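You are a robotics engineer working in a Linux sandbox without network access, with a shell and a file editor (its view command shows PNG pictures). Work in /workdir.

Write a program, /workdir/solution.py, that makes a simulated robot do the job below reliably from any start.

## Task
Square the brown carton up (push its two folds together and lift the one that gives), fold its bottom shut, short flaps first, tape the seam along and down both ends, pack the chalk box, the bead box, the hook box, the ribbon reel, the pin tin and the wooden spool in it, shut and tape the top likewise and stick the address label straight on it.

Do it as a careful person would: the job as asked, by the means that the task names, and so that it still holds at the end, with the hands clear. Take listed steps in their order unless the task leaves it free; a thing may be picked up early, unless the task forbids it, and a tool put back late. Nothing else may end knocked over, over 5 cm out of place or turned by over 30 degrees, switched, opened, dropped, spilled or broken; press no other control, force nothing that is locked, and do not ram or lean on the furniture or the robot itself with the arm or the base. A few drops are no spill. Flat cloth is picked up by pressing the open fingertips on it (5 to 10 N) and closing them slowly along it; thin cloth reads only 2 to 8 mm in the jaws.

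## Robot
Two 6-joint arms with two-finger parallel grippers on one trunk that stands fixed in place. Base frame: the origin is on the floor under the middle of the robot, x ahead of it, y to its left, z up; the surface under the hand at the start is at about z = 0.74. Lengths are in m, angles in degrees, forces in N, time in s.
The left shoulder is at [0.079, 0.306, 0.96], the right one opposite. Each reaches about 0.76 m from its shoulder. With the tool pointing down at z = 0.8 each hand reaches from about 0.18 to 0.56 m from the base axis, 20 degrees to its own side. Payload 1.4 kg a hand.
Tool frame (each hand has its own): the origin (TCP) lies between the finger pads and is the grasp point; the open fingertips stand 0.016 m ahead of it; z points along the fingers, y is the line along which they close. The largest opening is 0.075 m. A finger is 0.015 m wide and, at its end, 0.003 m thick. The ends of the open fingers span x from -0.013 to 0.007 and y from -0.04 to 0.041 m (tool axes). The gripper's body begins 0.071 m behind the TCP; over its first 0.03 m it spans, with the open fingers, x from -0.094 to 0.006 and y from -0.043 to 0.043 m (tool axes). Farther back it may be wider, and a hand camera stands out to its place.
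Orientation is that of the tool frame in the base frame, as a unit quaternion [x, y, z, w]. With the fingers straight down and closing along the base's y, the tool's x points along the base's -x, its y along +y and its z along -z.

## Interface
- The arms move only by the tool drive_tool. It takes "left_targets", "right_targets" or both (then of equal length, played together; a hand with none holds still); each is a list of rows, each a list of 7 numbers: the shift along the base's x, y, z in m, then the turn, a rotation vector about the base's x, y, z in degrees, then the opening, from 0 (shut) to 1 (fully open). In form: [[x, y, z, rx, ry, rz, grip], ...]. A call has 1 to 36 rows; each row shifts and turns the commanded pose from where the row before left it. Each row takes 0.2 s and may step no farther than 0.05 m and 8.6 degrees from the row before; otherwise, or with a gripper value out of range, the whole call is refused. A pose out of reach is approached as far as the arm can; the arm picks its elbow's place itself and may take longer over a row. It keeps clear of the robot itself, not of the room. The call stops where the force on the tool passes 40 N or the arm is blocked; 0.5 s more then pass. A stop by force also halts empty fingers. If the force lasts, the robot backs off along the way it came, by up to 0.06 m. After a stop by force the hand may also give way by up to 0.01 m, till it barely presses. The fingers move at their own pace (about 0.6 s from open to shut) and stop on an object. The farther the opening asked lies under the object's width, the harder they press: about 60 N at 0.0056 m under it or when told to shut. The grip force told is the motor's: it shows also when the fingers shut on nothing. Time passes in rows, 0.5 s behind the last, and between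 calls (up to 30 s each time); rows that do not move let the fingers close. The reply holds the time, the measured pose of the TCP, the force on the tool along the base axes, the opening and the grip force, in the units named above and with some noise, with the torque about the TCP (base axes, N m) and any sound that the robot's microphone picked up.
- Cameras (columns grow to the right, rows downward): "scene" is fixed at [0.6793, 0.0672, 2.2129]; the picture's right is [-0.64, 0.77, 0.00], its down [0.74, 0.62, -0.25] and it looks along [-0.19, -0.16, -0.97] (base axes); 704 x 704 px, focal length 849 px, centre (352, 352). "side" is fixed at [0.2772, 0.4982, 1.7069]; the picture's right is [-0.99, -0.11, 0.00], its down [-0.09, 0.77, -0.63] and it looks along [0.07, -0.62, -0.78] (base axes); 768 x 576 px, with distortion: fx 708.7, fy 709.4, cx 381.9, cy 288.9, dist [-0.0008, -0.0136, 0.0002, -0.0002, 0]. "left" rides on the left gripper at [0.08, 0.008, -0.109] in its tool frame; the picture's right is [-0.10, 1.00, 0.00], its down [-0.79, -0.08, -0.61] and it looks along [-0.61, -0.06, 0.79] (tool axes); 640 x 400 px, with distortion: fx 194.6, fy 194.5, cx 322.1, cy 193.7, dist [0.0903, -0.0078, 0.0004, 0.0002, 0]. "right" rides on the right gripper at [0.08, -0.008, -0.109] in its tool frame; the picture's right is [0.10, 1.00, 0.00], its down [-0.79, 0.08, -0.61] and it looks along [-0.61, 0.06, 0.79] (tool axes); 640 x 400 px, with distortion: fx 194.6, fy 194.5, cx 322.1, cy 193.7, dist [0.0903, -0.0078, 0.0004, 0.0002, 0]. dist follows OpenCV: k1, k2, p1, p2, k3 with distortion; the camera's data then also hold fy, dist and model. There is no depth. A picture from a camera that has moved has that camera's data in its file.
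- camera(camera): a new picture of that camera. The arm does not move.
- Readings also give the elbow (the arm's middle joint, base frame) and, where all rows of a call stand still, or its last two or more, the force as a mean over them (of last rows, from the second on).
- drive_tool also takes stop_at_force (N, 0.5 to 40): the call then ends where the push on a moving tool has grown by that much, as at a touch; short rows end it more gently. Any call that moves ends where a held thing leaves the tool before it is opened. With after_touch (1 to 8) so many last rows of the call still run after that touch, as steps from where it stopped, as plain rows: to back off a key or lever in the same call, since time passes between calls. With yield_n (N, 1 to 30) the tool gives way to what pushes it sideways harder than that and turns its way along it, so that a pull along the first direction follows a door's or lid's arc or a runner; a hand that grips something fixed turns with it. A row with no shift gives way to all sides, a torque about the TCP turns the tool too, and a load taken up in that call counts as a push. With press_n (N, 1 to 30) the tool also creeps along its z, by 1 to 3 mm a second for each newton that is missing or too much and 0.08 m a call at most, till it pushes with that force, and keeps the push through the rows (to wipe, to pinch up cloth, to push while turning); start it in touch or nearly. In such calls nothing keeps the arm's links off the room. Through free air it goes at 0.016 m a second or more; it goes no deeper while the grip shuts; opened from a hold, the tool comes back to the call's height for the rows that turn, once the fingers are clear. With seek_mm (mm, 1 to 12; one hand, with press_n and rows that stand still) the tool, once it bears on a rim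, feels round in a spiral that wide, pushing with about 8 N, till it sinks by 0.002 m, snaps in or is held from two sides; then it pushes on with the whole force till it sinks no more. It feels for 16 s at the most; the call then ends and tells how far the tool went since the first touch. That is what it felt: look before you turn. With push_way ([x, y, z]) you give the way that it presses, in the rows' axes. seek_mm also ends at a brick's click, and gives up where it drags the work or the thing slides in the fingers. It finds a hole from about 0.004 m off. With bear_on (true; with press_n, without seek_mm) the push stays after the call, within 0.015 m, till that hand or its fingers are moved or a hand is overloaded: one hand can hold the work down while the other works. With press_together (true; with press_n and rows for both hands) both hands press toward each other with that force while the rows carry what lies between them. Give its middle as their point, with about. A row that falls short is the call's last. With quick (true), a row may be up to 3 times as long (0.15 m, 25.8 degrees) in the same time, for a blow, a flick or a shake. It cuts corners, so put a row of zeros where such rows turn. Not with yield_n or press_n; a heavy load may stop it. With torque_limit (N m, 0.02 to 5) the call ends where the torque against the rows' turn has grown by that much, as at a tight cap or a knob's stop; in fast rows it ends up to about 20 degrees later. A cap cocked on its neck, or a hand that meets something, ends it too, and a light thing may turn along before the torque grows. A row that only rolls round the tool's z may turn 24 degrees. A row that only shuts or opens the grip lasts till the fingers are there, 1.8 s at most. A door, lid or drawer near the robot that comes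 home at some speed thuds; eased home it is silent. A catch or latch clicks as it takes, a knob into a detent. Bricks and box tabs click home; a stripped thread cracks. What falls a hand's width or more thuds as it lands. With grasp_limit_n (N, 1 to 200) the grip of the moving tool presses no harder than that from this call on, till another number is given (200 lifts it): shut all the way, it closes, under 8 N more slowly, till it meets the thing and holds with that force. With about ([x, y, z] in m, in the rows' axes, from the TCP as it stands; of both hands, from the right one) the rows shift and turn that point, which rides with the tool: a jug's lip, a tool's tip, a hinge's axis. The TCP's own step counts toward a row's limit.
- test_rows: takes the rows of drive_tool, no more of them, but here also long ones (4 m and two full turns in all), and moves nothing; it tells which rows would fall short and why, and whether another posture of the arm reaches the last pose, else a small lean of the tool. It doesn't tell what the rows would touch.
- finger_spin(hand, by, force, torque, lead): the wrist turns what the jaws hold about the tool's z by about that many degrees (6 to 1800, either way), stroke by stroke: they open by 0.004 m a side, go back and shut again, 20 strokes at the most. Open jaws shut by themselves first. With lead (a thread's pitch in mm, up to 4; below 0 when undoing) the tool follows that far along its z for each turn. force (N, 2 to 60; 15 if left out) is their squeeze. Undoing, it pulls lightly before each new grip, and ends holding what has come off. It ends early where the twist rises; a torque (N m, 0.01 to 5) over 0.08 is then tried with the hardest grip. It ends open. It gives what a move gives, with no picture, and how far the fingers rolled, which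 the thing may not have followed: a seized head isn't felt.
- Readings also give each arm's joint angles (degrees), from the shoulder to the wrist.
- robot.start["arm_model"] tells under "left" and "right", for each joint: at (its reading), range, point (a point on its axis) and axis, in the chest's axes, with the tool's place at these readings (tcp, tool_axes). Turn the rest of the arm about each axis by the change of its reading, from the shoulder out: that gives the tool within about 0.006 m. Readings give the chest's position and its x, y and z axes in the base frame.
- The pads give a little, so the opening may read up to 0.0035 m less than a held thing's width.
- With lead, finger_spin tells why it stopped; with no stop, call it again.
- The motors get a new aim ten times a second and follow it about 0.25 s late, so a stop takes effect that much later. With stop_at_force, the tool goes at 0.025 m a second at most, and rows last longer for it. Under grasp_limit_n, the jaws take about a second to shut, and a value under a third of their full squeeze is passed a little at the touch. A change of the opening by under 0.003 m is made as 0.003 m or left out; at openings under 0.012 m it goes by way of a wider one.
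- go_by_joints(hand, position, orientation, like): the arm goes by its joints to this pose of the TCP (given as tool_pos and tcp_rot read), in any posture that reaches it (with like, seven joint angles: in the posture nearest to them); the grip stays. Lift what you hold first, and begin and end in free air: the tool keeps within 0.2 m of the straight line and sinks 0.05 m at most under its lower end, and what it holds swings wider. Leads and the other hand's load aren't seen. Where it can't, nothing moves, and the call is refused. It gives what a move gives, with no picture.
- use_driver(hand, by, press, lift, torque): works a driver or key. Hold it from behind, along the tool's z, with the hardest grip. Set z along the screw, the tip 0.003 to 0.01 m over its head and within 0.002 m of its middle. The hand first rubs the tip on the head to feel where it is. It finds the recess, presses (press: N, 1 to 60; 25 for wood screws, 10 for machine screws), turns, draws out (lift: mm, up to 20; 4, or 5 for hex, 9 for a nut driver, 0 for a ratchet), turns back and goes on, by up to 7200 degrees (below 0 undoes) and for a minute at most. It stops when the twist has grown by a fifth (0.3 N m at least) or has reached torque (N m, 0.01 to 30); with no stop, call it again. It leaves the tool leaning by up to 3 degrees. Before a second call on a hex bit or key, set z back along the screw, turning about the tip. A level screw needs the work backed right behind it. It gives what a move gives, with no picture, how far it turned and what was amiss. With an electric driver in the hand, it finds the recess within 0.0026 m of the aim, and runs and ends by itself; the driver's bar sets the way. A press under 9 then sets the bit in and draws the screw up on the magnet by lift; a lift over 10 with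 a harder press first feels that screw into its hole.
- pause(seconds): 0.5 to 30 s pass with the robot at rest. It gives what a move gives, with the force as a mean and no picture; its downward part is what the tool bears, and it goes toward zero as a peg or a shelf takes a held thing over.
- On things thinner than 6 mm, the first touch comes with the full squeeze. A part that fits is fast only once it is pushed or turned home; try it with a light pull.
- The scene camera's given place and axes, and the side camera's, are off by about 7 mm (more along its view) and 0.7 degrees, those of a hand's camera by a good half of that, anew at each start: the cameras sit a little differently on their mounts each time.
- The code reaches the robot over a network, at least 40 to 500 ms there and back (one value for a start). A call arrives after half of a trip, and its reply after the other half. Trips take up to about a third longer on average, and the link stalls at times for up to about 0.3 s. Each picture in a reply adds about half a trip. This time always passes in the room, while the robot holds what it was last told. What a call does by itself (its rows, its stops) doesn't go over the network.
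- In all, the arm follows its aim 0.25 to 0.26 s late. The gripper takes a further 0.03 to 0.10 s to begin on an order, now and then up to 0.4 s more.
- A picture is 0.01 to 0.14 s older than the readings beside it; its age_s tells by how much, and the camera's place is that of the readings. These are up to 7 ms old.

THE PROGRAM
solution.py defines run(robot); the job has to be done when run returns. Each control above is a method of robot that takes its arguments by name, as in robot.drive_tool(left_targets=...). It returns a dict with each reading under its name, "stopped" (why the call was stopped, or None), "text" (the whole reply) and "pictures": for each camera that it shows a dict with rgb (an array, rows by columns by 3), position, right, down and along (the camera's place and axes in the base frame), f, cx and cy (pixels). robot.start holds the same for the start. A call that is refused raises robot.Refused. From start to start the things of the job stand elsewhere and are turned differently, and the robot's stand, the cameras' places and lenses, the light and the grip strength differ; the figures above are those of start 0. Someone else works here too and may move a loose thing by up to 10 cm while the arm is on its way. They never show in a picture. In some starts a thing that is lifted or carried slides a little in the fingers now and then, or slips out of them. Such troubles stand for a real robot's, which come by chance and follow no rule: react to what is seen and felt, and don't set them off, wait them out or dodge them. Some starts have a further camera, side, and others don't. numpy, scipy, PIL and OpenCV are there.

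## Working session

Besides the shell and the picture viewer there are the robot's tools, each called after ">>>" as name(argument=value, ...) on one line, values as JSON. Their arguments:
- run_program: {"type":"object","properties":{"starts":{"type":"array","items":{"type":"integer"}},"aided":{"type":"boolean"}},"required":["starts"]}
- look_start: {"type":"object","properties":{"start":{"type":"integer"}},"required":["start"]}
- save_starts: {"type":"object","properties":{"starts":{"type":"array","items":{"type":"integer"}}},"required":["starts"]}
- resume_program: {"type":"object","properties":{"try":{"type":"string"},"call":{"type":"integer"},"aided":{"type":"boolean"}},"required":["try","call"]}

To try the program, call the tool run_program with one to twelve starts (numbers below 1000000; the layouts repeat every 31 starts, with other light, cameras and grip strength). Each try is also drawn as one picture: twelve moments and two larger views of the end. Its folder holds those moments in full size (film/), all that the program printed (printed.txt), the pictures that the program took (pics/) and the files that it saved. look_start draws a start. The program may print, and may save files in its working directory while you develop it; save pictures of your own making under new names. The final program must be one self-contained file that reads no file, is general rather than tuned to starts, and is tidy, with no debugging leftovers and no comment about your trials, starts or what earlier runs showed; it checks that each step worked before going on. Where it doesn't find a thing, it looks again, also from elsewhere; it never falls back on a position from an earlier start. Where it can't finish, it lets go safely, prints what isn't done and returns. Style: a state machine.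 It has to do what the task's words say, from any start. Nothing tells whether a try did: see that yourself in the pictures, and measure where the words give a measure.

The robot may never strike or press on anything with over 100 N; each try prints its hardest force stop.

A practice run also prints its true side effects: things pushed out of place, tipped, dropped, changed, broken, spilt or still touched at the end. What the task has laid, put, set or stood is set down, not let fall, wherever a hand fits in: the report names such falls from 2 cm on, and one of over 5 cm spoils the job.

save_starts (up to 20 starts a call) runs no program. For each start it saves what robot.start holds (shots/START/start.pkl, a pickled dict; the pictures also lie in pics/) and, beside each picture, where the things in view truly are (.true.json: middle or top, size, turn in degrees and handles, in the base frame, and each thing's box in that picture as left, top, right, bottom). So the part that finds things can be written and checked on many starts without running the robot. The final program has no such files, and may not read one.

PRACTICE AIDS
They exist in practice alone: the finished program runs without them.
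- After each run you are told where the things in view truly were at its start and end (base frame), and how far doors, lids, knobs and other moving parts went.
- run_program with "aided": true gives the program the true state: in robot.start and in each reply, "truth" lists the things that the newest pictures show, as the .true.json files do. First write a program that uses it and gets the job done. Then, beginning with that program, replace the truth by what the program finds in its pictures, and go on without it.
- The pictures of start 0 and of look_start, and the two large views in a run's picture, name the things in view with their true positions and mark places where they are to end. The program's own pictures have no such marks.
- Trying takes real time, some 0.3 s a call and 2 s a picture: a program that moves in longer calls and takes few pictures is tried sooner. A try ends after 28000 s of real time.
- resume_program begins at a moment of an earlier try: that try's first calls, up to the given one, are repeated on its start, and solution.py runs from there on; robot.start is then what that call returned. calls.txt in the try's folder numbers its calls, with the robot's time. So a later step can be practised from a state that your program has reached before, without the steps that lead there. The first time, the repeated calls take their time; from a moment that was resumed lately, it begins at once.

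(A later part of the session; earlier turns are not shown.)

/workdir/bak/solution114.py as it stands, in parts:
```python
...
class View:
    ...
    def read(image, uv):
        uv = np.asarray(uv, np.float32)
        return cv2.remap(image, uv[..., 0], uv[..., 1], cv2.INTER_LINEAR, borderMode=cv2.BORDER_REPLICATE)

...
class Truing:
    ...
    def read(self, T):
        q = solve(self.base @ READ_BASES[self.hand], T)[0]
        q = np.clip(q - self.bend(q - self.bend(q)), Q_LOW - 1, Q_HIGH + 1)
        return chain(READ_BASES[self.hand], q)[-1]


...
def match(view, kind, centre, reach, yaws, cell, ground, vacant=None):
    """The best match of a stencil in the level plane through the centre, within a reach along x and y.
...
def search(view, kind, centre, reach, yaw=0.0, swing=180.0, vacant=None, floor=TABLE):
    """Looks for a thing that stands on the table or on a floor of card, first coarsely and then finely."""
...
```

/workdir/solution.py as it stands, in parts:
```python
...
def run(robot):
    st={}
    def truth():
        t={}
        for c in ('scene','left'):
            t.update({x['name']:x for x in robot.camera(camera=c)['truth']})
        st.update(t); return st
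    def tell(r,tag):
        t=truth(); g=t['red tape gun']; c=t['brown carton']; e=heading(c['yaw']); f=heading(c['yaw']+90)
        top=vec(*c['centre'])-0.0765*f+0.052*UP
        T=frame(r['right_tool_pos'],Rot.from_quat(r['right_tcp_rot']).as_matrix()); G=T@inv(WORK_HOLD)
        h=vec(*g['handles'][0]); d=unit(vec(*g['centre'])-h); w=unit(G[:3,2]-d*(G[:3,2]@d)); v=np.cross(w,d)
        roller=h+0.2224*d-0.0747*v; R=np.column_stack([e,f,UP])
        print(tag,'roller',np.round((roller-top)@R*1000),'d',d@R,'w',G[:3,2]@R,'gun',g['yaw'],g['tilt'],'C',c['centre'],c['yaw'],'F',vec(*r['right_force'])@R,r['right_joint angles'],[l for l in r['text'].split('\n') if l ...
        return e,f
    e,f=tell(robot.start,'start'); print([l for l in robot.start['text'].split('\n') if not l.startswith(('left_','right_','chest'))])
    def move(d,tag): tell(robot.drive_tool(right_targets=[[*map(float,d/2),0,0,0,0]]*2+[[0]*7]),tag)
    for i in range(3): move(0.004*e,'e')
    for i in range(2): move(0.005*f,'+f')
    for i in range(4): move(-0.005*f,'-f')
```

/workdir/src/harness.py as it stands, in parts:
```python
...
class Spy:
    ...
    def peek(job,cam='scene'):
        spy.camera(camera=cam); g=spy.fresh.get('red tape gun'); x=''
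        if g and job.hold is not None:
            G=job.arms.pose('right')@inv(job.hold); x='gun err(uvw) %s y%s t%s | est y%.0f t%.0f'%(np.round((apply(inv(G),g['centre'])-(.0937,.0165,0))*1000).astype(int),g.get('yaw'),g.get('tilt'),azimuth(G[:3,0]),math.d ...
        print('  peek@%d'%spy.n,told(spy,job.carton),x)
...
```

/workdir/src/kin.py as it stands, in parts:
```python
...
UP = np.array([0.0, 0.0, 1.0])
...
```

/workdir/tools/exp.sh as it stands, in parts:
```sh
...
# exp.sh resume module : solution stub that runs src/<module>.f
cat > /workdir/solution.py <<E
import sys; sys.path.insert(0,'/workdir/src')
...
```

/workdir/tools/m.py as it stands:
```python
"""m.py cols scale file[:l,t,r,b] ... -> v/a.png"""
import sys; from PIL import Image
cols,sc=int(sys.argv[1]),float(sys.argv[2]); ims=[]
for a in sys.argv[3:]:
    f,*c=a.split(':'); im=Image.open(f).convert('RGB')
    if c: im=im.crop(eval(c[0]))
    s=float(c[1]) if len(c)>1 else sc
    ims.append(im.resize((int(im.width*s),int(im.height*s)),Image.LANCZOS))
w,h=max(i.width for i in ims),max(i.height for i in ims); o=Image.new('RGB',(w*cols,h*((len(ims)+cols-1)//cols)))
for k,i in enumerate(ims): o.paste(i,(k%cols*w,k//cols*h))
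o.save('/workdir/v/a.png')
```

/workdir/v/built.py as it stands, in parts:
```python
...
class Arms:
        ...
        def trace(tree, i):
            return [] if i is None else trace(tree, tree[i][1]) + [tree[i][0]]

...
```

>>> resume_program(try="114_start150", call=729, aided=true)

```text
start 150: the program ran to its end; ended at 1452 s after 29 calls; force stops 0; side effects: np carton front top is still touched; np gun is still touched; picture: runs/115_start150/film.png
truly, at the start (base frame, m): brown carton middle [0.514, -0.123, 0.742], turned -71.0 degrees; chalk box middle [0.561, 0.165, 0.752], turned -84.0 degrees; brown carton inside top [0.472, -0.137, 0.818], turned -71.0 degrees; bead box middle [0.672, 0.031, 0.757], turned 155.0 degrees; hook box middle [0.406, 0.134, 0.75], turned -99.0 degrees; ribbon reel middle [0.476, 0.052, 0.754], turned 141.0 degrees; pin tin middle [0.384, 0.023, 0.753], turned -94.0 degrees; wooden spool middle [0.425, 0.269, 0.76], turned -8.0 degrees; address label middle [0.646, 0.175, 0.815], turned -88.0 degrees; cone holder middle [0.403, 0.44, 0.757], turned -92.0 degrees; cone holder middle [0.405, 0.5, 0.757], turned -92.0 degrees; cone holder middle [0.4, 0.38, 0.757], turned -92.0 degrees; cone holder middle [0.398, 0.32, 0.757], turned -92.0 degrees; felt pad middle [0.408, 0.576, 0.744], turned -92.0 degrees; brown carton left bottom flap middle [0.422, -0.117, 0.748], turned to 0.0 degrees (shut 90.0, open 0.0); brown carton front bottom flap middle [0.43, -0.151, 0.742], turned to 0.0 degrees (shut 90.0, open 0.0)
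truly, at the end (base frame, m): brown carton middle [0.626, -0.097, 0.792], turned -44.0 degrees; chalk box middle [0.645, -0.168, 0.759], turned 128.0 degrees; brown carton inside top [0.572, -0.152, 0.748], turned -44.0 degrees; bead box middle [0.599, -0.124, 0.76], turned 140.0 degrees; hook box middle [0.551, -0.081, 0.757], turned -39.0 degrees; ribbon reel middle [0.519, -0.127, 0.761], turned -49.0 degrees; pin tin middle [0.594, -0.204, 0.76], turned -91.0 degrees; wooden spool middle [0.56, -0.172, 0.764], turned -67.0 degrees; address label middle [0.646, 0.175, 0.815], turned -88.0 degrees; brown carton left top flap middle [0.522, -0.101, 0.839], turned to 90.0 degrees (shut 90.0, open 0.0); red tape gun middle [0.417, -0.028, 0.96], turned -46.0 degrees; brown carton left wall middle [0.494, -0.076, 0.792], turned to 87.7 degrees (shut 90.0, open 0.0); brown carton front top flap middle [0.599, -0.124, 0.843], turned to 90.3 degrees (shut 90.0, open 0.0); brown carton left bottom flap middle [0.522, -0.101, 0.745], turned to 89.7 degrees (shut 90.0, open 0.0); brown carton back top flap middle [0.549, -0.183, 0.843], turned to 90.3 degrees (shut 90.0, open 0.0); brown carton front bottom flap middle [0.599, -0.124, 0.742], turned to 90.0 degrees (shut 90.0, open 0.0)
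truly, parts that move: brown carton left bottom flap turns from 90 (shut) to 0 (open) degrees: 0 at the start, -1 to 163.6 on the way, 89.7 at the end; brown carton front bottom flap turns from 90 (shut) to 0 (open) degrees: 0 at the start, -5.4 to 90.3 on the way, 90 at the end; brown carton left wall turns from 90 (shut) to 0 (open) degrees: 2 at the start, 2 to 90.2 on the way, 87.7 at the end; brown carton left top flap turns from 90 (shut) to 0 (open) degrees: 0 at the start, -0.4 to 146.5 on the way, 90 at the end; brown carton front top flap turns from 90 (shut) to 0 (open) degrees: 0 at the start, -1.5 to 90.3 on the way, 90.3 at the end; brown carton back bottom flap turns from 90 (shut) to 0 (open) degrees: 0 at the start, -1.8 to 90.3 on the way, 90 at the end; brown carton back wall turns from 90 (shut) to 0 (open) degrees: 178 at the start, 89.8 to 178 on the way, 92.3 at the end; brown carton back top flap turns from 90 (shut) to 0 (open) degrees: 0 at the start, -0.6 to 90.3 on the way, 90.3 at the end
start roller [-125.  -16.   -7.] d [ 0.886 -0.022 -0.463] w [-0.029 -1.    -0.009] gun -47.0 89 C [0.624, -0.097, 0.792] -45.0 F [-8.132  1.202 -2.6  ] [59.9, 8.1, 0.0, 130.1, -29.7, 124.7, -42.0] []
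['time_s: 1429.3', "right joints allow a turn about the tool's z of: [170.0, -60.0]"]
e roller [-125.  -15.   -9.] d [ 0.882 -0.022 -0.471] w [-0.019 -1.    -0.012] gun -47.0 89 C [0.624, -0.097, 0.792] -45.0 F [-9.051  0.141 -3.4  ] [59.2, 8.0, 0.0, 130.4, -30.1, 123.4, -42.0] []
e roller [-125.  -14.  -11.] d [ 0.874 -0.022 -0.486] w [-0.013 -1.    -0.013] gun -46.0 89 C [0.624, -0.097, 0.792] -45.0 F [-9.405  0.778 -2.6  ] [58.8, 7.8, 0.0, 130.6, -30.3, 122.6, -41.9] []
e roller [-124.  -10.  -12.] d [ 0.874 -0.023 -0.486] w [-0.028 -0.999 -0.016] gun -46.0 89 C [0.626, -0.097, 0.792] -44.0 F [-8.397  1.066 -4.2  ] [58.0, 7.7, 0.0, 130.9, -30.7, 121.5, -41.8] ['heard: rip']
+f roller [-126.   -8.  -13.] d [ 0.867 -0.03  -0.497] w [-0.031 -0.999 -0.014] gun -46.0 89 C [0.626, -0.097, 0.792] -44.0 F [-7.184 -2.35  -3.9  ] [57.9, 8.4, 0.0, 130.1, -30.4, 121.6, -41.6] []
+f roller [-125.   -5.  -13.] d [ 0.869 -0.037 -0.494] w [-0.034 -0.999 -0.014] gun -46.0 89 C [0.626, -0.097, 0.792] -44.0 F [-7.747 -2.199 -3.7  ] [57.7, 9.2, 0.0, 128.9, -29.9, 121.4, -41.5] []
-f roller [-127.   -6.  -15.] d [ 0.863 -0.03  -0.505] w [-0.031 -0.999 -0.017] gun -46.0 89 C [0.626, -0.097, 0.792] -44.0 F [-7.38   2.604 -5.   ] [57.8, 8.7, 0.0, 129.6, -30.4, 121.5, -41.5] []
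-f roller [-127.   -9.  -13.] d [ 0.865 -0.022 -0.502] w [-0.029 -0.999 -0.019] gun -46.0 89 C [0.626, -0.097, 0.792] -44.0 F [-5.703  1.443 -4.   ] [57.8, 7.7, 0.0, 130.7, -30.6, 121.4, -41.5] []
-f roller [-126.  -14.  -13.] d [ 0.865 -0.022 -0.502] w [-0.025 -0.999 -0.021] gun -46.0 90 C [0.626, -0.097, 0.792] -44.0 F [-7.169  2.53  -3.7  ] [58.0, 6.7, 0.0, 131.9, -30.8, 121.4, -41.5] []
-f roller [-126.  -20.  -12.] d [ 0.865 -0.022 -0.502] w [-0.025 -0.999 -0.021] gun -46.0 90 C [0.626, -0.097, 0.792] -44.0 F [-7.728  2.964 -5.3  ] [58.1, 5.4, 0.0, 133.2, -30.8, 121.5, -41.5] []
```

```bash
cd /workdir; cp bak/solution114.py solution.py; cat > v/across.py <<'E'
import sys,glob,re,numpy as np
for d in sorted(glob.glob(sys.argv[1])):
    try: L=open(d+'/trace.txt').read().split('\n')
    except: continue
    out=[];n=0;C=''
    for l in L:
        m=re.match(r'\s+fit@\d+ (\w+) \((.*?)\).*\| (\[.*?\])? ?y?([-\d.]*)',l)
        if m and not out: C='(%s)%s%s'%(m[2],re.sub(' +',' ',m[3] or ''),m[4][:3])
        m=re.match(r'\s+roll \[(.*?)\] \[(.*?)\] (-?\d+) \[(.*)\]',l)
        if m:
            c=np.array(m[1].split(),float); g=np.array(m[2].split(),float)
            if abs(c[0]-0.127)<.002 and abs(c[1]+.046)<1e-4 and c[3]==0: out=[]
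            if c[1]<0.015 and (c[2]==38 and c[3]!=1 or c[1]>-0.05 and c[2]!=38): out.append('%.0f%s'%(g[1]*1e3,'*' if abs(c[3])>3 else '_' if c[4]>3 else ''))
        m=re.search(r'peek@\d+ (\[.*?\])?.*gun err\(uvw\) \[(.*?)\]',l)
        if m and out: out.append('<w%s>'%m[2].split()[2])
        if 'rips' in l and out:
            n+=1
            if n<4: print(d[5:].replace('_start','/'),C,' '.join(out))
            out=[]
E
python3 v/across.py 'runs/11[13]_*'; grep -n "def loaded" -B6 -A14 src/*.py | cut -d- -f3- | head -40
```

```text
111/101 (0.502 -0.222 -50)[-3 3 0]-50 -4 -7* -6* -7* -7* -4 -4_ -5_ <w-1> -4_ -3_ -3_ -4_ <w0> -3 -3 -4* -3* -3* -5* <w-3>
111/101 (0.514 -0.217 -53)[-3 2 2]-53 -3 -4* -4* -3* -3* 0 -7_ -1_ <w-1> -1_ -3_ -2_ -2_ <w-1> 1 -1 -2* 6* 14* 21* <w0>
111/101 (0.518 -0.220 -53)[-1 1 2]-53 -3 -4* -2* -2* -2* -2 -2_ -0_ <w0> -2_ -1_ -3_ -3_ <w0> -0 -0 -2* -0* -1* -1* <w-1>
111/102 (0.498 -0.217 -50)[1 6 0]-50 -3 -6* -6* -6* -6* -2 1_ 2_ <w-1> 4_ 2_ 0_ -1_ <w-2> -1 -2 -5* -3* -4* -3* <w-2>
111/102 (0.495 -0.214 -52)[2 5 2]-52 0 -0* -0* -0* -1* 3 5_ 4_ <w-1> 5_ 5_ 3_ 2_ <w0> 1 2 2* 2* 2* 2* <w-2>
111/103 (0.481 -0.223 -51)[-4 3 0]-51 -4 -5* -6* -6* -6* -2 -1_ 0_ <w-6> 1_ 1_ -1_ -0_ <w-5> -1 -1 -2* -1* -1* -2* <w-7>
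111/103 (0.492 -0.217 -52)[-2 0 2]-52 -0 0* 1* 0* -0* 1 -3_ 3_ <w1> 5_ 4_ 2_ 3_ <w3> -1 0 2* 3* 3* 3* <w1>
111/103 (0.495 -0.220 -53)[0 0 2]-52 -1 -0* 2* 2* 2* 3 0_ 6_ <w1> 6_ 6_ 4_ 5_ <w3> 3 3 4* 4* 4* 4* <w0>
111/106 (0.460 -0.219 -51)[-3 3 0]-51 -4 -5* -5* -5* -5* -3 0_ 1_ <w0> 2_ 2_ 0_ -1_ <w-1> 0 0 -0* -1* -0* -0* <w-2>
111/106 (0.459 -0.222 -51)[-1 2 0]-51 -4 -5* -4* -4* -4* -2 2_ 2_ <w1> 3_ 2_ 1_ -0_ <w0> 1 0 0* 1* 1* -0* <w-2>
111/106 (0.459 -0.222 -51)[-1 2 0]-51 -4 -4* -4* -4* -5* -3 1_ 3_ <w1> 3_ 2_ 0_ -1_ <w0> -0 0 1* 0* 0* -0* <w-2>
111/109 (0.481 -0.216 -51)[-3 4 0]-51 -4 -6* -7* -7* -8* -3 -4_ -4_ <w1> -1_ -1_ -3_ -4_ <w-1> -2 -2 -5* -6* -6* -7* <w-4>
111/109 (0.555 -0.196 -47)[-3 3 2]-47 -3 -3* -2* -2* 4* 2 -7_ -1_ <w2> 0_ -1_ -1_ -2_ <w0> -2 -2 -3* -4* -4* -4* <w-3>
111/112 (0.481 -0.216 -51)[-3 4 0]-51 -4 -6* -7* -8* -9* -4 -1_ -1_ <w-1> -0_ -2_ -3_ -2_ <w-2> -1 -1 -2* -2* -2* -2* <w-4>
111/112 (0.538 -0.191 -47)[-2 4 2]-48 -3 -2* 0* 0* 0* 3 -3_ 2_ <w3> 2_ 2_ -1_ -0_ <w1> -0 0 -1* -1* -2* -1* <w0>
111/115 (0.474 -0.218 -52)[-2 2 0]-52 -3 -4* -4* -4* -5* -2 -1_ 1_ <w-6> 1_ 1_ -1_ 0_ <w-7> 1 1 1* 1* 1* 2* <w-8>
111/115 (0.472 -0.217 -52)[-2 2 2]-53 -2 -2* -2* -1* 0* 1 -2_ 0_ <w-4> 0_ 2_ -0_ -1_ <w-4> 2 2 2* 2* 1* 1* <w-4>
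111/120 (0.434 -0.279 -56)[-6 2 0]-56 -4 -6* -6* -6* -6* 2 -4_ -3_ <w-5> -3_ -4_ -4_ 1_ <w-6> -0 1 -1* 0* 0* -0* <w-7>
111/120 (0.456 -0.309 -60)[-5 1 1]-59 -0 -2* -2* -1* 2* 6 -2_ -2_ <w-1> 1_ 3_ 1_ 2_ <w0> 2 3 3* 3* 3* 1* <w-5>
111/122 (0.483 -0.222 -50)[-2 1 0]-50 -2 -4* -4* -3* -3* -2 1_ 1_ <w-3> 1_ 0_ -3_ -2_ <w-2> 1 0 1* -1* -1* -2* <w-2>
111/122 (0.475 -0.237 -52)[-1 1 2]-52 3 2* 4* 5* 4* 5 2_ 7_ <w-1> 7_ 6_ 6_ 4_ <w1> 6 6 6* 6* 6* 6* <w0>
111/96 (0.474 -0.222 -51)[-4 2 0]-51 -3 -6* -6* -5* -5* -2 -1_ 1_ <w2> 2_ 2_ -0_ -1_ <w1> 0 0 1* 0* 0* 0* <w0>
111/96 (0.473 -0.223 -51)[-4 2 0]-51 -2 -4* -5* -5* -5* -3 -3_ -0_ <w-3> 0_ 0_ -2_ -2_ <w-3> -0 -0 0* -1* -1* -1* <w-4>
111/96 (0.474 -0.213 -52)[-4 2 2]-52 -4 -4* -3* -3* -2* -0 -3_ -1_ <w-2> 1_ 1_ -3_ -4_ <w-2> -1 -0 -0* -0* -0* -1* <w-3>
111/98 (0.478 -0.220 -51)[-4 1 0]-51 -4 -5* -6* -6* -6* -3 -0_ 1_ <w-2> 0_ 0_ -1_ -2_ <w-3> -2 -2 -1* -1* -1* -1* <w-3>
111/98 (0.490 -0.237 -53)[-2 0 2]-53 -4 -4* -2* -3* -2* -0 -1_ 2_ <w-2> 1_ 1_ -1_ -2_ <w-1> -2 -1 1* 0* 0* 1* <w-1>
113/119 (0.484 -0.218 -51)[-1 -1 0]-51 -5 -6* -6* -6* -7* -5 -2_ 0_ <w-1> 0_ 0_ -1_ -2_ <w1> 1 0 1* 1* 1* 1* 1* <w0>
113/119 (0.561 -0.151 -45)[-1 -2 2]-45 -1 -0* 0* 1* 1* 4 -0_ 4_ <w0> 4_ 4_ 4_ 2_ <w1> 0 -0 -1* -1* -2* -2* -2* <w0>
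113/130 (0.476 -0.220 -51)[-4 2 0]-51 -4 -5* -4* -5* -5* -3 -2_ 2_ <w-2> 2_ 1_ -2_ -2_ <w-1> -0 0 1* -0* -0* -1* -1* <w-2>
113/130 (0.492 -0.212 -52)[-5 4 2]-52 -2 -1* 1* 1* 1* 2 -3_ 2_ <w-4> 3_ 2_ 0_ -1_ <w-4> 2 1 3* 2* 2* 2* 2* <w-4>
113/135 (0.482 -0.215 -51)[-1 5 0]-51 -3 -4* -4* -4* -4* -1 -2_ -0_ <w2> 0_ 1_ -2_ -2_ <w3> 0 -0 -0* -1* -1* -1* -4* <w2>
113/135 (0.533 -0.216 -47)[-5 6 2]-47 -3 -3* -3* -3* -2* 0 -4_ 1_ <w2> 1_ 0_ -1_ -3_ <w2> -2 -2 -3* -3* -3* -3* -3* <w1>
113/136 (0.470 -0.220 -52)[-4 4 0]-51 -2 -5* -5* -6* -6* -2 1_ 2_ <w-2> -0_ 1_ -0_ 1_ <w-1> 0 0 -1* -2* -2* -2* -2* <w-2>
113/136 (0.485 -0.238 -52)[-2 3 2]-52 -4 -4* -4* -5* -4* -2 1_ 3_ <w-2> 3_ 2_ -0_ -1_ <w0> 1 1 -1* -0* -0* -1* -1* <w-2>
113/137 (0.481 -0.199 -50)[-1 3 0]-51 -5 -5* -6* -5* -6* -4 1_ 1_ <w0> 1_ 1_ -1_ -0_ <w-1> -1 -0 -1* -1* -1* -2* -2* <w-3>
113/137 (0.481 -0.177 -52)[-4 6 2]-53 -0 -0* 2* 2* 2* 1 0_ 4_ <w1> 4_ 4_ 1_ 2_ <w-2> 4 3 3* 3* 4* 4* 4* <w-2>
113/138 (0.477 -0.222 -51)[-3 2 0]-51 -4 -5* -6* -6* -6* -3 -0_ 3_ <w-2> 4_ 2_ 1_ -0_ <w-2> 0 -0 -2* -3* -3* -3* -3* <w-2>
113/138 (0.470 -0.196 -52)[-2 3 2]-52 -4 -4* -2* -2* -3* -2 -6_ -2_ <w-3> -0_ -1_ -3_ -1_ <w-2> 1 0 -3* -3* -3* -3* -3* <w-3>
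113/139 (0.441 -0.223 -50)[0 2 0]-50 -2 -5* -4* -5* -5* -2 1_ 2_ <w-2> 2_ 2_ -2_ -1_ <w0> 2 2 2* 1* 1* 1* 1* <w0>
113/139 (0.453 -0.197 -57)[-1 2 2]-57 -2 -1* -1* -1* -0* -1 -2_ 3_ <w-1> 3_ 1_ -1_ -0_ <w1> 3 2 2* 2* 2* 2* 2* <w2>
113/140 (0.479 -0.222 -51)[-2 0 0]-50 -5 -6* -6* -6* -5* -3 -5_ -0_ <w1> -1_ -1_ -3_ -2_ <w0> -0 -0 -1* -1* -2* -2* -2* <w-3>
113/140 (0.553 -0.219 -47)[0 0 2]-47 -1 -0* 0* -0* 1* 2 -1_ 4_ <w3> 3_ 3_ 2_ -0_ <w1> -3 -2 -1* -1* -1* -2* <w-1>
113/141 (0.480 -0.223 -51)[-3 3 0]-51 -3 -5* -6* -6* -5* -1 -3_ -1_ <w-1> -2_ -2_ -2_ -1_ <w-2> -0 -0 -2* -1* -2* -1* -1* <w-3>
113/141 (0.495 -0.220 -52)[-1 1 2]-52 -5 -5* -4* -3* -2* -1 -4_ 0_ <w-3> 1_ 0_ -1_ -1_ <w-2> -2 -2 -2* -1* -0* 0* -0* <w-3>
113/144 (0.485 -0.215 -51)[-2 4 0]-51 -2 -4* -5* -4* -4* -0 1_ 3_ <w-3> 2_ 1_ 0_ -0_ <w-3> 1 1 -2* -2* -2* -2* -2* <w-4>
113/144 (0.478 -0.254 -57)[-2 3 2]-57 1 0* 3* 3* 3* 5 -2_ 0_ <w-3> 1_ 2_ 1_ 1_ <w-3> 5 4 1* 1* 1* 1* -0* <w-5>
113/145 (0.477 -0.219 -52)[-3 1 0]-51 -3 -5* -5* -6* -5* -3 -5_ -1_ <w2> -0_ -1_ -3_ -2_ <w3> 0 -0 -1* -2* -2* -1* -1* <w3>
113/145 (0.473 -0.218 -52)[ 0 -1 2]-52 -3 -5* -5* -5* -5* -2 -3_ -2_ <w0> -1_ -2_ -3_ -3_ <w3> -0 -1 1* 1* 1* 2* 1* <w2>


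GIVE_READ = 1 / vec(4.5, 4.5, 4.5, 0.28, 0.28, 0.21)
GIVE_UNREAD = vec(0.05, 0.05, 0.08, 0.5, 1.35, 0.3)


src/kin.py:223:def loaded(hand, T, pushes, give=GIVE_READ + GIVE_UNREAD):
    """The command under which the soft joints hold the tool at T while it pushes with (force, point) pairs."""
    q = reach(hand, T)
    points, ways = joint_axes(hand, q)
    return fk(hand, q + give * sum((np.cross(p - points, f) * ways).sum(axis=1) for f, p in pushes))


def TRACE(*a):
    print('   ', *[np.round(x, 4) if isinstance(x, (float, np.ndarray)) else x for x in a])
```

```bash
cd /workdir; cat > v/moved.py <<'E'
import sys,glob,re,numpy as np
for d in sorted(glob.glob(sys.argv[1])):
    try: L=open(d+'/trace.txt').read().split('\n')
    except: continue
    out=[];n=0
    for l in L:
        m=re.match(r'\s+fit@\d+ (\w+) \((.*?)\)',l)
        if m: C=np.array(m[2].split(),float); out=[]
        m=re.search(r'(?:peek@\d+|\|) \[(.*?)\] y([-\d.]+)',l)
        if m and 'C' in dir():
            e=-np.array(m[1].split(),float); y=np.radians(C[2]); dy=float(m[2])-C[2]
            out.append('e%+3.0f f%+3.0f y%+.0f'%(e[0]*np.cos(y)+e[1]*np.sin(y),-e[0]*np.sin(y)+e[1]*np.cos(y),dy))
        if 'rips' in l and out:
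            n+=1
            if 1<n<4: print(d[5:].replace('_start','/').ljust(8),C,' | '.join(out))
E
python3 v/moved.py 'runs/11[13]_*'; ls runs/115_start150/pics/*.png | head -8;  python3 tools/m.py 2 1 $(ls runs/115_start150/pics/*scene.png | sed -n 2p):100,200,560,600 $(ls runs/115_start150/pics/*left.png | sed -n 2p)
```

```text
111/101  [  0.514  -0.217 -53.   ] e +3 f +1 y+0 | e +3 f +1 y+0 | e +3 f +1 y+0 | e +3 f +1 y+0
111/101  [  0.518  -0.22  -53.   ] e +1 f +0 y+0 | e +1 f +0 y+0 | e +1 f +0 y+0 | e +1 f +0 y+0
111/102  [  0.495  -0.214 -52.   ] e +3 f -5 y+0 | e +3 f -5 y+0 | e +3 f -5 y+0 | e +3 f -5 y+0
111/103  [  0.492  -0.217 -52.   ] e +1 f +2 y+0 | e +1 f +2 y+0 | e +1 f +2 y+0 | e +1 f +2 y+0
111/103  [  0.495  -0.22  -53.   ] e +0 f -0 y+1 | e +0 f -0 y+1 | e +0 f -0 y+1 | e +0 f -0 y+1
111/106  [  0.459  -0.222 -51.   ] e +2 f -0 y+0 | e +2 f -0 y+0 | e +2 f -0 y+0 | e +2 f -0 y+0
111/106  [  0.459  -0.222 -51.   ] e +2 f -0 y+0 | e +2 f -0 y+0 | e +2 f +1 y+0 | e +3 f +0 y+0
111/109  [  0.555  -0.196 -47.   ] e +4 f +0 y+0 | e +4 f +0 y+0 | e +4 f +0 y+0 | e +4 f +0 y+0
111/112  [  0.538  -0.191 -47.   ] e +4 f -1 y-1 | e +4 f -1 y-1 | e +4 f -1 y-1 | e +4 f -1 y-1
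111/115  [  0.472  -0.217 -52.   ] e +3 f +0 y-1 | e +3 f +0 y-1 | e +3 f +0 y-1 | e +3 f +0 y-1
111/120  [  0.456  -0.309 -60.   ] e +3 f +4 y+1 | e +3 f +4 y+1 | e +3 f +4 y+1 | e +3 f +4 y+1
111/122  [  0.475  -0.237 -52.   ] e +1 f +0 y+0 | e +1 f +0 y+0 | e +1 f +0 y+0 | e +1 f +0 y+0
111/96   [  0.473  -0.223 -51.   ] e +4 f +2 y+0 | e +4 f +2 y+0 | e +3 f +2 y+0 | e +3 f +2 y+0
111/96   [  0.474  -0.213 -52.   ] e +4 f +2 y+0 | e +4 f +2 y+0 | e +4 f +2 y+0 | e +4 f +2 y+0
111/98   [  0.49   -0.237 -53.   ] e +1 f +2 y+0 | e +1 f +2 y+0 | e +1 f +2 y+0 | e +1 f +2 y+0
113/119  [  0.561  -0.151 -45.   ] e -1 f +2 y+0 | e -1 f +2 y+0 | e -1 f +2 y+0 | e -1 f +2 y+0
113/130  [  0.492  -0.212 -52.   ] e +6 f +1 y+0 | e +6 f +1 y+0 | e +6 f +1 y+0 | e +7 f +1 y+0
113/135  [  0.533  -0.216 -47.   ] e +8 f -0 y+0 | e +8 f -0 y+0 | e +8 f -0 y+0 | e +8 f -0 y+0
113/136  [  0.485  -0.238 -52.   ] e +4 f -0 y+0 | e +4 f -0 y+0 | e +4 f -0 y+0 | e +4 f -0 y+0
113/137  [  0.481  -0.177 -52.   ] e +7 f -1 y-1 | e +7 f -1 y-1 | e +7 f -1 y-1 | e +7 f -1 y-1
113/138  [  0.47   -0.196 -52.   ] e +4 f -0 y+0 | e +4 f -0 y+0 | e +4 f -0 y+0 | e +4 f -0 y+0
113/139  [  0.453  -0.197 -57.   ] e +2 f -0 y+0 | e +2 f -0 y+0 | e +2 f -0 y+0 | e +2 f -0 y+0
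113/140  [  0.553  -0.219 -47.   ] e +0 f -0 y+0 | e +0 f -0 y+0 | e +0 f -0 y+0 | e +0 f -0 y+0
113/141  [  0.495  -0.22  -52.   ] e +1 f +0 y+0 | e +1 f +0 y+0 | e +1 f +0 y+0 | e +1 f +0 y+0
113/144  [  0.478  -0.254 -57.   ] e +4 f +0 y+0 | e +4 f +0 y+0 | e +4 f +0 y+0 | e +4 f +0 y+0
113/145  [  0.473  -0.218 -52.   ] e -1 f +1 y+0 | e -1 f +1 y+0 | e -1 f +1 y+0 | e +1 f +1 y+0
runs/115_start150/pics/792_scene.png
runs/115_start150/pics/793_left.png
runs/115_start150/pics/795_scene.png
runs/115_start150/pics/796_left.png
runs/115_start150/pics/798_scene.png
runs/115_start150/pics/799_left.png
runs/115_start150/pics/801_scene.png
runs/115_start150/pics/802_left.png
```

View /workdir/v/a.png

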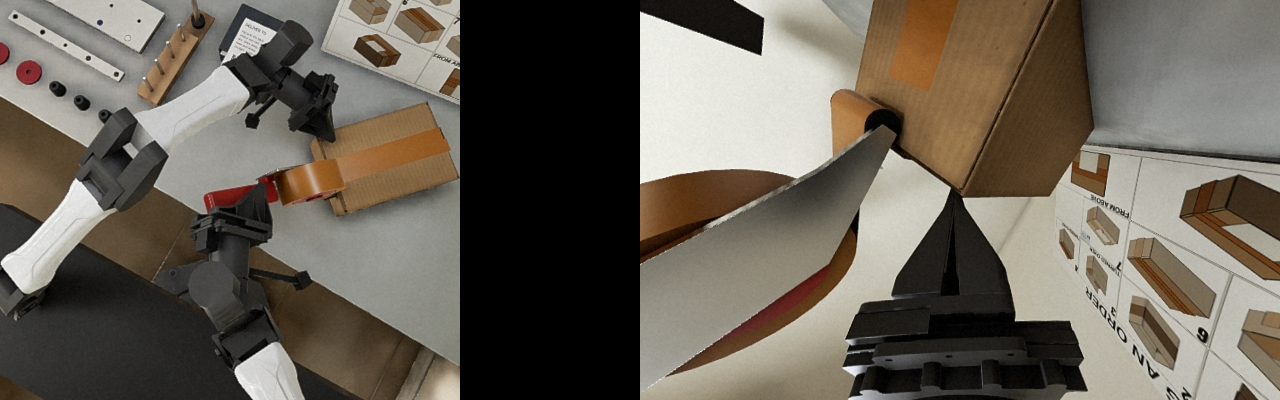

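```bash
cd /workdir; cp runs/115_start150/solution.py v/x150.py; python3 - <<'E'
s=open('/workdir/v/x150.py').read()
s=s[:s.index("    for i in range(3): move(0.004*e")]
s=s.replace(",'d',d@R,'w',G[:3,2]@R,'gun',g['yaw'],g['tilt']","").replace(",r['right_joint angles']","").replace("; print([l for l in robot.start['text'].split('\\n') if not l.startswith(('left_','right_','chest'))])","")
s+='''    for i in range(3): move(-0.005*UP,'down')
    for i in range(6): move(0.003*f,'+f')
'''
open('/workdir/solution.py','w').write(s)
E
grep -n "LIMITS\|RANGE" src/kin.py | head -4
```

```text
(no output)
```

>>> resume_program(try="114_start150", call=729, aided=true)

```text
start 150: the program ran to its end; ended at 1452 s after 29 calls; force stops 0; side effects: np carton front top is still touched; np gun is still touched; picture: runs/116_start150/film.png
truly, at the start (base frame, m): brown carton middle [0.514, -0.123, 0.742], turned -71.0 degrees; chalk box middle [0.561, 0.165, 0.752], turned -84.0 degrees; brown carton inside top [0.472, -0.137, 0.818], turned -71.0 degrees; bead box middle [0.672, 0.031, 0.757], turned 155.0 degrees; hook box middle [0.406, 0.134, 0.75], turned -99.0 degrees; ribbon reel middle [0.476, 0.052, 0.754], turned 141.0 degrees; pin tin middle [0.384, 0.023, 0.753], turned -94.0 degrees; wooden spool middle [0.425, 0.269, 0.76], turned -8.0 degrees; address label middle [0.646, 0.175, 0.815], turned -88.0 degrees; cone holder middle [0.403, 0.44, 0.757], turned -92.0 degrees; cone holder middle [0.405, 0.5, 0.757], turned -92.0 degrees; cone holder middle [0.4, 0.38, 0.757], turned -92.0 degrees; cone holder middle [0.398, 0.32, 0.757], turned -92.0 degrees; felt pad middle [0.408, 0.576, 0.744], turned -92.0 degrees; brown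 carton left bottom flap middle [0.422, -0.117, 0.748], turned to 0.0 degrees (shut 90.0, open 0.0); brown carton front bottom flap middle [0.43, -0.151, 0.742], turned to 0.0 degrees (shut 90.0, open 0.0)
truly, at the end (base frame, m): brown carton middle [0.624, -0.097, 0.792], turned -45.0 degrees; address label middle [0.646, 0.175, 0.815], turned -88.0 degrees; brown carton left top flap middle [0.521, -0.1, 0.839], turned to 90.0 degrees (shut 90.0, open 0.0); red tape gun middle [0.428, -0.007, 0.948], turned -47.0 degrees; brown carton left wall middle [0.493, -0.074, 0.792], turned to 87.7 degrees (shut 90.0, open 0.0); brown carton front top flap middle [0.597, -0.124, 0.843], turned to 90.3 degrees (shut 90.0, open 0.0); brown carton back top flap middle [0.546, -0.183, 0.843], turned to 90.3 degrees (shut 90.0, open 0.0); brown carton front bottom flap middle [0.597, -0.124, 0.742], turned to 90.0 degrees (shut 90.0, open 0.0); brown carton right top flap middle [0.623, -0.207, 0.839], turned to 90.1 degrees (shut 90.0, open 0.0); brown carton back wall middle [0.519, -0.21, 0.792], turned to 92.3 degrees (shut 90.0, open 0.0); brown carton right wall middle [0.65, -0.233, 0.792], turned to 87.7 degrees (shut 90.0, open 0.0); label feeder middle [0.672, 0.176, 0.777], turned -88.0 degrees; leaflet middle [0.856, -0.144, 0.873], turned -85.0 degrees; spool rod middle [0.491, 0.322, 0.794], turned -92.0 degrees; cone holder middle [0.398, 0.32, 0.757], turned -92.0 degrees; spool rod middle [0.575, 0.318, 0.794], turned -92.0 degrees
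truly, parts that move: brown carton left bottom flap turns from 90 (shut) to 0 (open) degrees: 0 at the start, 0 to 0 on the way, 0 at the end; brown carton front bottom flap turns from 90 (shut) to 0 (open) degrees: 0 at the start, 0 to 90 on the way, 90 at the end; brown carton left top flap turns from 90 (shut) to 0 (open) degrees: 90 at the start, 90 to 90 on the way, 90 at the end; brown carton left wall turns from 90 (shut) to 0 (open) degrees: 87.7 at the start, 87.7 to 87.7 on the way, 87.7 at the end; brown carton front top flap turns from 90 (shut) to 0 (open) degrees: 90.3 at the start, 90.3 to 90.3 on the way, 90.3 at the end; brown carton back top flap turns from 90 (shut) to 0 (open) degrees: 90.3 at the start, 90.3 to 90.3 on the way, 90.3 at the end; brown carton right top flap turns from 90 (shut) to 0 (open) degrees: 90.1 at the start, 90.1 to 90.1 on the way, 90.1 at the end; brown carton back wall turns from 90 (shut) to 0 (open) degrees: 92.3 at the start, 92.3 to 92.3 on the way, 92.3 at the end
start roller [-125.  -16.   -7.] C [0.624, -0.097, 0.792] -45.0 F [-8.132  1.202 -2.6  ] []
down roller [-126.  -16.  -11.] C [0.624, -0.097, 0.792] -45.0 F [-5.515 -0.424 -2.6  ] []
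down roller [-126.  -15.  -14.] C [0.624, -0.097, 0.792] -45.0 F [-5.303 -0.354 -3.5  ] []
down roller [-125.  -17.  -19.] C [0.624, -0.097, 0.792] -45.0 F [-5.162 -0.212 -2.7  ] []
+f roller [-125.  -13.  -22.] C [0.624, -0.097, 0.792] -45.0 F [-6.081 -2.404 -3.3  ] []
+f roller [-126.  -12.  -22.] C [0.624, -0.097, 0.792] -45.0 F [-6.647 -2.546 -3.5  ] []
+f roller [-124.  -10.  -21.] C [0.624, -0.097, 0.792] -45.0 F [-6.152 -2.051 -3.1  ] ['heard: rip']
+f roller [-126.   -7.  -23.] C [0.624, -0.097, 0.792] -45.0 F [-6.435 -2.333 -3.8  ] []
+f roller [-124.   -3.  -22.] C [0.624, -0.097, 0.792] -45.0 F [-6.152 -2.475 -3.4  ] []
+f roller [-126.   -1.  -22.] C [0.624, -0.097, 0.792] -45.0 F [-6.152 -2.051 -2.3  ] []
```

```bash
cd /workdir && cp bak/solution114.py solution.py && wc -l src/*.py && sed -n 285,460p src/plan.py
```

```text
   119 src/body.py
    77 src/calib.py
    74 src/carton.py
    33 src/dev.py
   109 src/dev0.py
    90 src/eyes.py
   265 src/find.py
    92 src/harness.py
   326 src/job.py
   197 src/job1.py
   274 src/job2.py
   153 src/job3.py
   130 src/job4.py
    86 src/job5.py
   231 src/kin.py
   253 src/motion.py
   822 src/plan.py
    73 src/room.py
   265 src/vision.py
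    24 src/x_drop.py
  3693 total
    return tipped(p + (opening / 2 - BOARD) * n + along * t - depth * UP, pointing(azimuth(t), dip, roll))


def plan_squeeze(C, k, blocks):
    around = blocks + C.but(L=90, R=90).blocks(without=k)

    def margins(option):
        for opening, depth in ((0.07, -0.05), (0.056, DEPTH), (0.014, DEPTH)):
            yield comfort({option[0]: astride(C, k, option, opening, depth)}, opening, around)

    return best(variants(HANDS[::-1], (84, 78, 90, 96), (-0.03, -0.045, -0.015), [0]), margins, 6)


# ---------------------------------------------------------------- poses for the work with the tape gun

ROLLER, ROLLER_RADIUS, GUN_MIDDLE, GUN_WEIGHT = vec(0.232, -0.035, 0), 0.014, vec(0.112, 0.01, 0), 3.7
GUN_BALLS = np.array([[u, v, 0, r] for u, v, r in [
    (-0.04, 0, 0.022), (-0.015, 0, 0.022), (0.01, 0, 0.022), (0.06, 0.005, 0.028), (0.1, 0.025, 0.035),
    (0.127, 0.05, 0.035), (0.127, 0, 0.035), (0.152, 0.025, 0.035), (0.19, -0.015, 0.03), (0.228, -0.03, 0.03)]])
WORK_HOLD = frame((0.04, 0, 0), pointing(0, 65, 180))
# How the gun is put down from each lie: its next lie, how far to its left the edge is that it lands on, and how much it may still lean.
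RIGHTING = {'tape gun on its roll': ('tape gun', 0.078, [28, 42]), 'tape gun on its roller': ('tape gun', -0.049, [28, 42]),
            'tape gun upside down': ('tape gun on its roll', 0.025, [8, 15])}


def gun_load(hold):
    return np.column_stack([apply(inv(hold), GUN_BALLS[:, :3]), GUN_BALLS[:, 3]])


def over_gun(seen, hold, blocks):
    """A pose above a lying gun, if possible one from which the hand's camera sees all of it, and its margin."""
    G = lying_gun(seen)
    T = backed(G @ frame((0.1 * max(hold[0, 0], 0), 0, 0)) @ hold, 0.1 + 0.05 * max(G[2, 1], 0))
    margin = comfort({'right': T}, 0.05, blocks)
    return (margin, T) if margin > 1.5 else (1.5, backed(G @ hold, 0.055))


def gun_margins(seen, hold, blocks):
    for back in (0, 0.06):
        yield comfort({'right': backed(lying_gun(seen) @ hold, back)}, 0.05, blocks)
    yield over_gun(seen, hold, blocks)[0]


@functools.cache
def plain_holds(kind):
    """The holds from above on the handle of a gun that lies in a given way."""
    holds = [frame((u, 0, 0), rx(-GUN_RESTS[kind][0]) @ pointing(0, dip, flip))
             for u in (0.05, 0.035, 0.015, -0.005) for flip, dip in variants((0, 180), (70, 60, 85, 100, 47, 115, 127))]
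    balls = np.vstack([hand_balls(0.04) - (0, 0, back, 0) for back in (0, 0.015, 0.03, 0.045)])
    head = gun_blocks(np.eye(4))[1:] + [Block(T, solid.half + (0.013, 0.005, 0.003)) for T, solid in GUN_PARTS[4:]]
    return [hold for hold in holds if (distances(apply(hold, balls[:, :3]), head) - balls[:, 3]).min() > 0.002]


def plan_plain_hold(lies, blocks):
    """The hold with which the gun can be taken from one place to another."""
    return best(plain_holds(lies[-1].kind), lambda hold: (margin for seen in lies for margin in gun_margins(seen, hold, blocks)), 8)


def gun_gap(seen, blocks):
    return 1000 * (distances(apply(lying_gun(seen), GUN_BALLS[:, :3]), blocks) - GUN_BALLS[:, 3]).min()


def gun_room(seen, room, blocks):
    return min(gun_gap(seen, blocks) - 10, 1000 * room.inland(apply(lying_gun(seen), GUN_BALLS[3:, :3])) - 20)


def gun_aside(seen, C, room, blocks):
    """Where the gun can be put so that it leaves more room beside the flat carton."""
    def margins(spot):
        yield min(gun_room(spot, room, blocks), gun_gap(spot, C.blocks()) / 7)
        yield plan_plain_hold([seen, spot], blocks)[0]

    return best((gun_at(*spot) for spot in places(*seen.place[:2], seen.yaw + vec(0, -10, -20, 10))), margins, 10)


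def gun_rest(home, room, blocks):
    """Where the gun can lie so that it can be taken for work: near its home or else left of the carton."""
    def margins(spot):
        rest = gun_at(*spot)
        yield gun_room(rest, room, blocks)
        yield from gun_margins(rest, WORK_HOLD, blocks)
        yield plan_plain_hold([rest, home], room.blocks('tape gun'))[0] + 2

    margin, spot = best_spot(places(home.place[0] - 0.02, home.place[1] + 0.02, (30, 38, 46, 54, 62, 70)), margins, 10)
    if margin < 6:
        margin, spot = best([spot] + places(0.42, 0.02, (-30, -38, -22, -46, -54)), margins)
    return margin, gun_at(*spot)


def landing(spot, hold, edge=0.0, short=0.0):
    """The hand that sets the gun on an edge, short of resting at a spot by an angle, and the hand once it has come to rest."""
    T = lying_gun(spot) @ hold
    foot = vec(*spot.place[:2], TABLE) + edge * heading(spot.yaw + 90)
    leaning = about(foot, turn(heading(spot.yaw), -math.copysign(short, edge))) @ T
    return leaning, frame(T[:3, 3] + 0.00015 * short * UP, leaning[:3, :3])


def gun_spots(seen, kind):
    """All the spots where a gun might lie in a given way, those nearest to where it was seen first."""
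    yaws = sorted(range(-165, 181, 15), key=lambda yaw: abs(wrap(yaw - seen.yaw, 360)))
    grid = sorted(itertools.product(np.arange(0.28, 0.66, 0.035), np.arange(-0.65, 0.2, 0.035)), key=lambda p: math.dist(p, seen.place[:2]))
    return (gun_at(p, yaw, kind) for p in grid for yaw in yaws)


def plan_landing(seen, side, takes, goal, room, blocks):
    """How a gun that is taken from a side is put down a step nearer to the goal: a hold, a spot and how it lands."""
    kind, edge, shorts = (side, 0, [0]) if side == goal.kind else RIGHTING[side]

    def plan_at(spot):
        def margins(option):
            taking_margin, hold, short = option
            leaning, resting = landing(spot, hold, edge, short)
            yield taking_margin + 5
            for T in (resting, backed(resting, 0.06), shifted(leaning, 0.05 * UP)):
                yield comfort({'right': T}, 0.045, blocks)

        return best([(*take, short) for short in shorts for take in takes], margins, 8)

    def spot_margins(spot):
        yield min(gun_room(s, room, blocks) for s in (spot, gun_at(spot.place + 0.4 * edge * heading(spot.yaw + 90), spot.yaw, kind)))
        yield max(plan_plain_hold([spot] + [goal] * (kind == goal.kind), blocks)[0], 2)
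        yield plan_at(spot)[0]

    margin, spot = best(gun_spots(seen, kind), spot_margins, 6)
    _, hold, short = plan_at(spot)[1]
    return margin, (hold, spot, edge, short)


def plan_gun_move(seen, goal, room, blocks):
    """How the gun is taken to the goal or, if it lies too awkwardly for that, put down handier."""
    margin, hold = plan_plain_hold([seen, goal], blocks)
    if margin > 0.5:
        return margin, (hold, goal)
    takes = {side: [(min(gun_margins(seen, hold, blocks)), hold) for hold in plain_holds(side)] for side in GUN_RESTS}
    margin, side = best(takes, lambda side: [max(take[0] for take in takes[side])], 1)
    if margin <= 0:
        return margin, None
    margin, step = plan_landing(seen, side, [take for take in takes[side] if take[0] > 0], goal, room, blocks)
    if margin > 0.5 or side == goal.kind:
        return margin, step
    hold = plan_landing(seen, side, [(9, hold) for hold in plain_holds(side)], goal, room, blocks)[1][0]
    handy = best(gun_spots(seen, side), lambda spot: itertools.chain([gun_room(spot, room, blocks)], gun_margins(spot, hold, blocks)), 10)[1]
    return plan_gun_move(seen, handy, room, blocks)


def gun_tops(seen, way):
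    """The points by which a gun can be drawn along. If it stands on edge, the fingers get behind its roll."""
    G = lying_gun(seen)
    rises = np.abs([G[2, 1], G[2, 2], math.hypot(*G[2, :2])]) / (0.011, 0.016, 0.052)
    behind = unit(UP - 0.7 * abs(G[2, 1]) * (unit(way) @ heading(seen.yaw)) * heading(seen.yaw))
    hub = apply(G, (0.128, 0.026, 0)) + behind / max(0.58 * rises[1], rises[2])
    handle = [apply(G, (u, 0, 0)) + UP / max(*rises[:2], 30) for u in (0.04, -0.04)]
    return [hub, hub + 0.036 * (abs(G[2, 2]) > 0.97) * heading(azimuth(arm_base('right') - hub)), *handle]


def plan_gun_drag(seen, goal, room, blocks):
    def gain(way):
        free = min(gun_room(gun_at(seen.place + way, seen.yaw, seen.kind), room, blocks), 25)
        return 2 * free - 1000 * math.dist(seen.place + way, goal.place + (0.08, 0.08, 0)) - 1500 * max(way @ lying_gun(seen)[:3, 2], 0)

    return plan_drag(functools.partial(gun_tops, seen), gain, blocks)


def working_gun(C, along, up, slope):
    """The gun with its roller over the seam and its handle rising toward the left at a slope."""
    c, s = cos_sin(slope)
    u, v = c * C.e - s * UP, s * C.e + c * UP
    return frame(C.top + along * C.e + up * UP, np.column_stack([u, v, cross(u, v)])) @ frame(-ROLLER)


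PALM_SIDE = vec(-0.044, 0.043, -0.075)


def paddle_pose(C, option):
    swing, dip = option
    return frame(C.top - 0.05 * C.e, pointing(C.yaw + swing, dip, -90)) @ frame(-PALM_SIDE)
```

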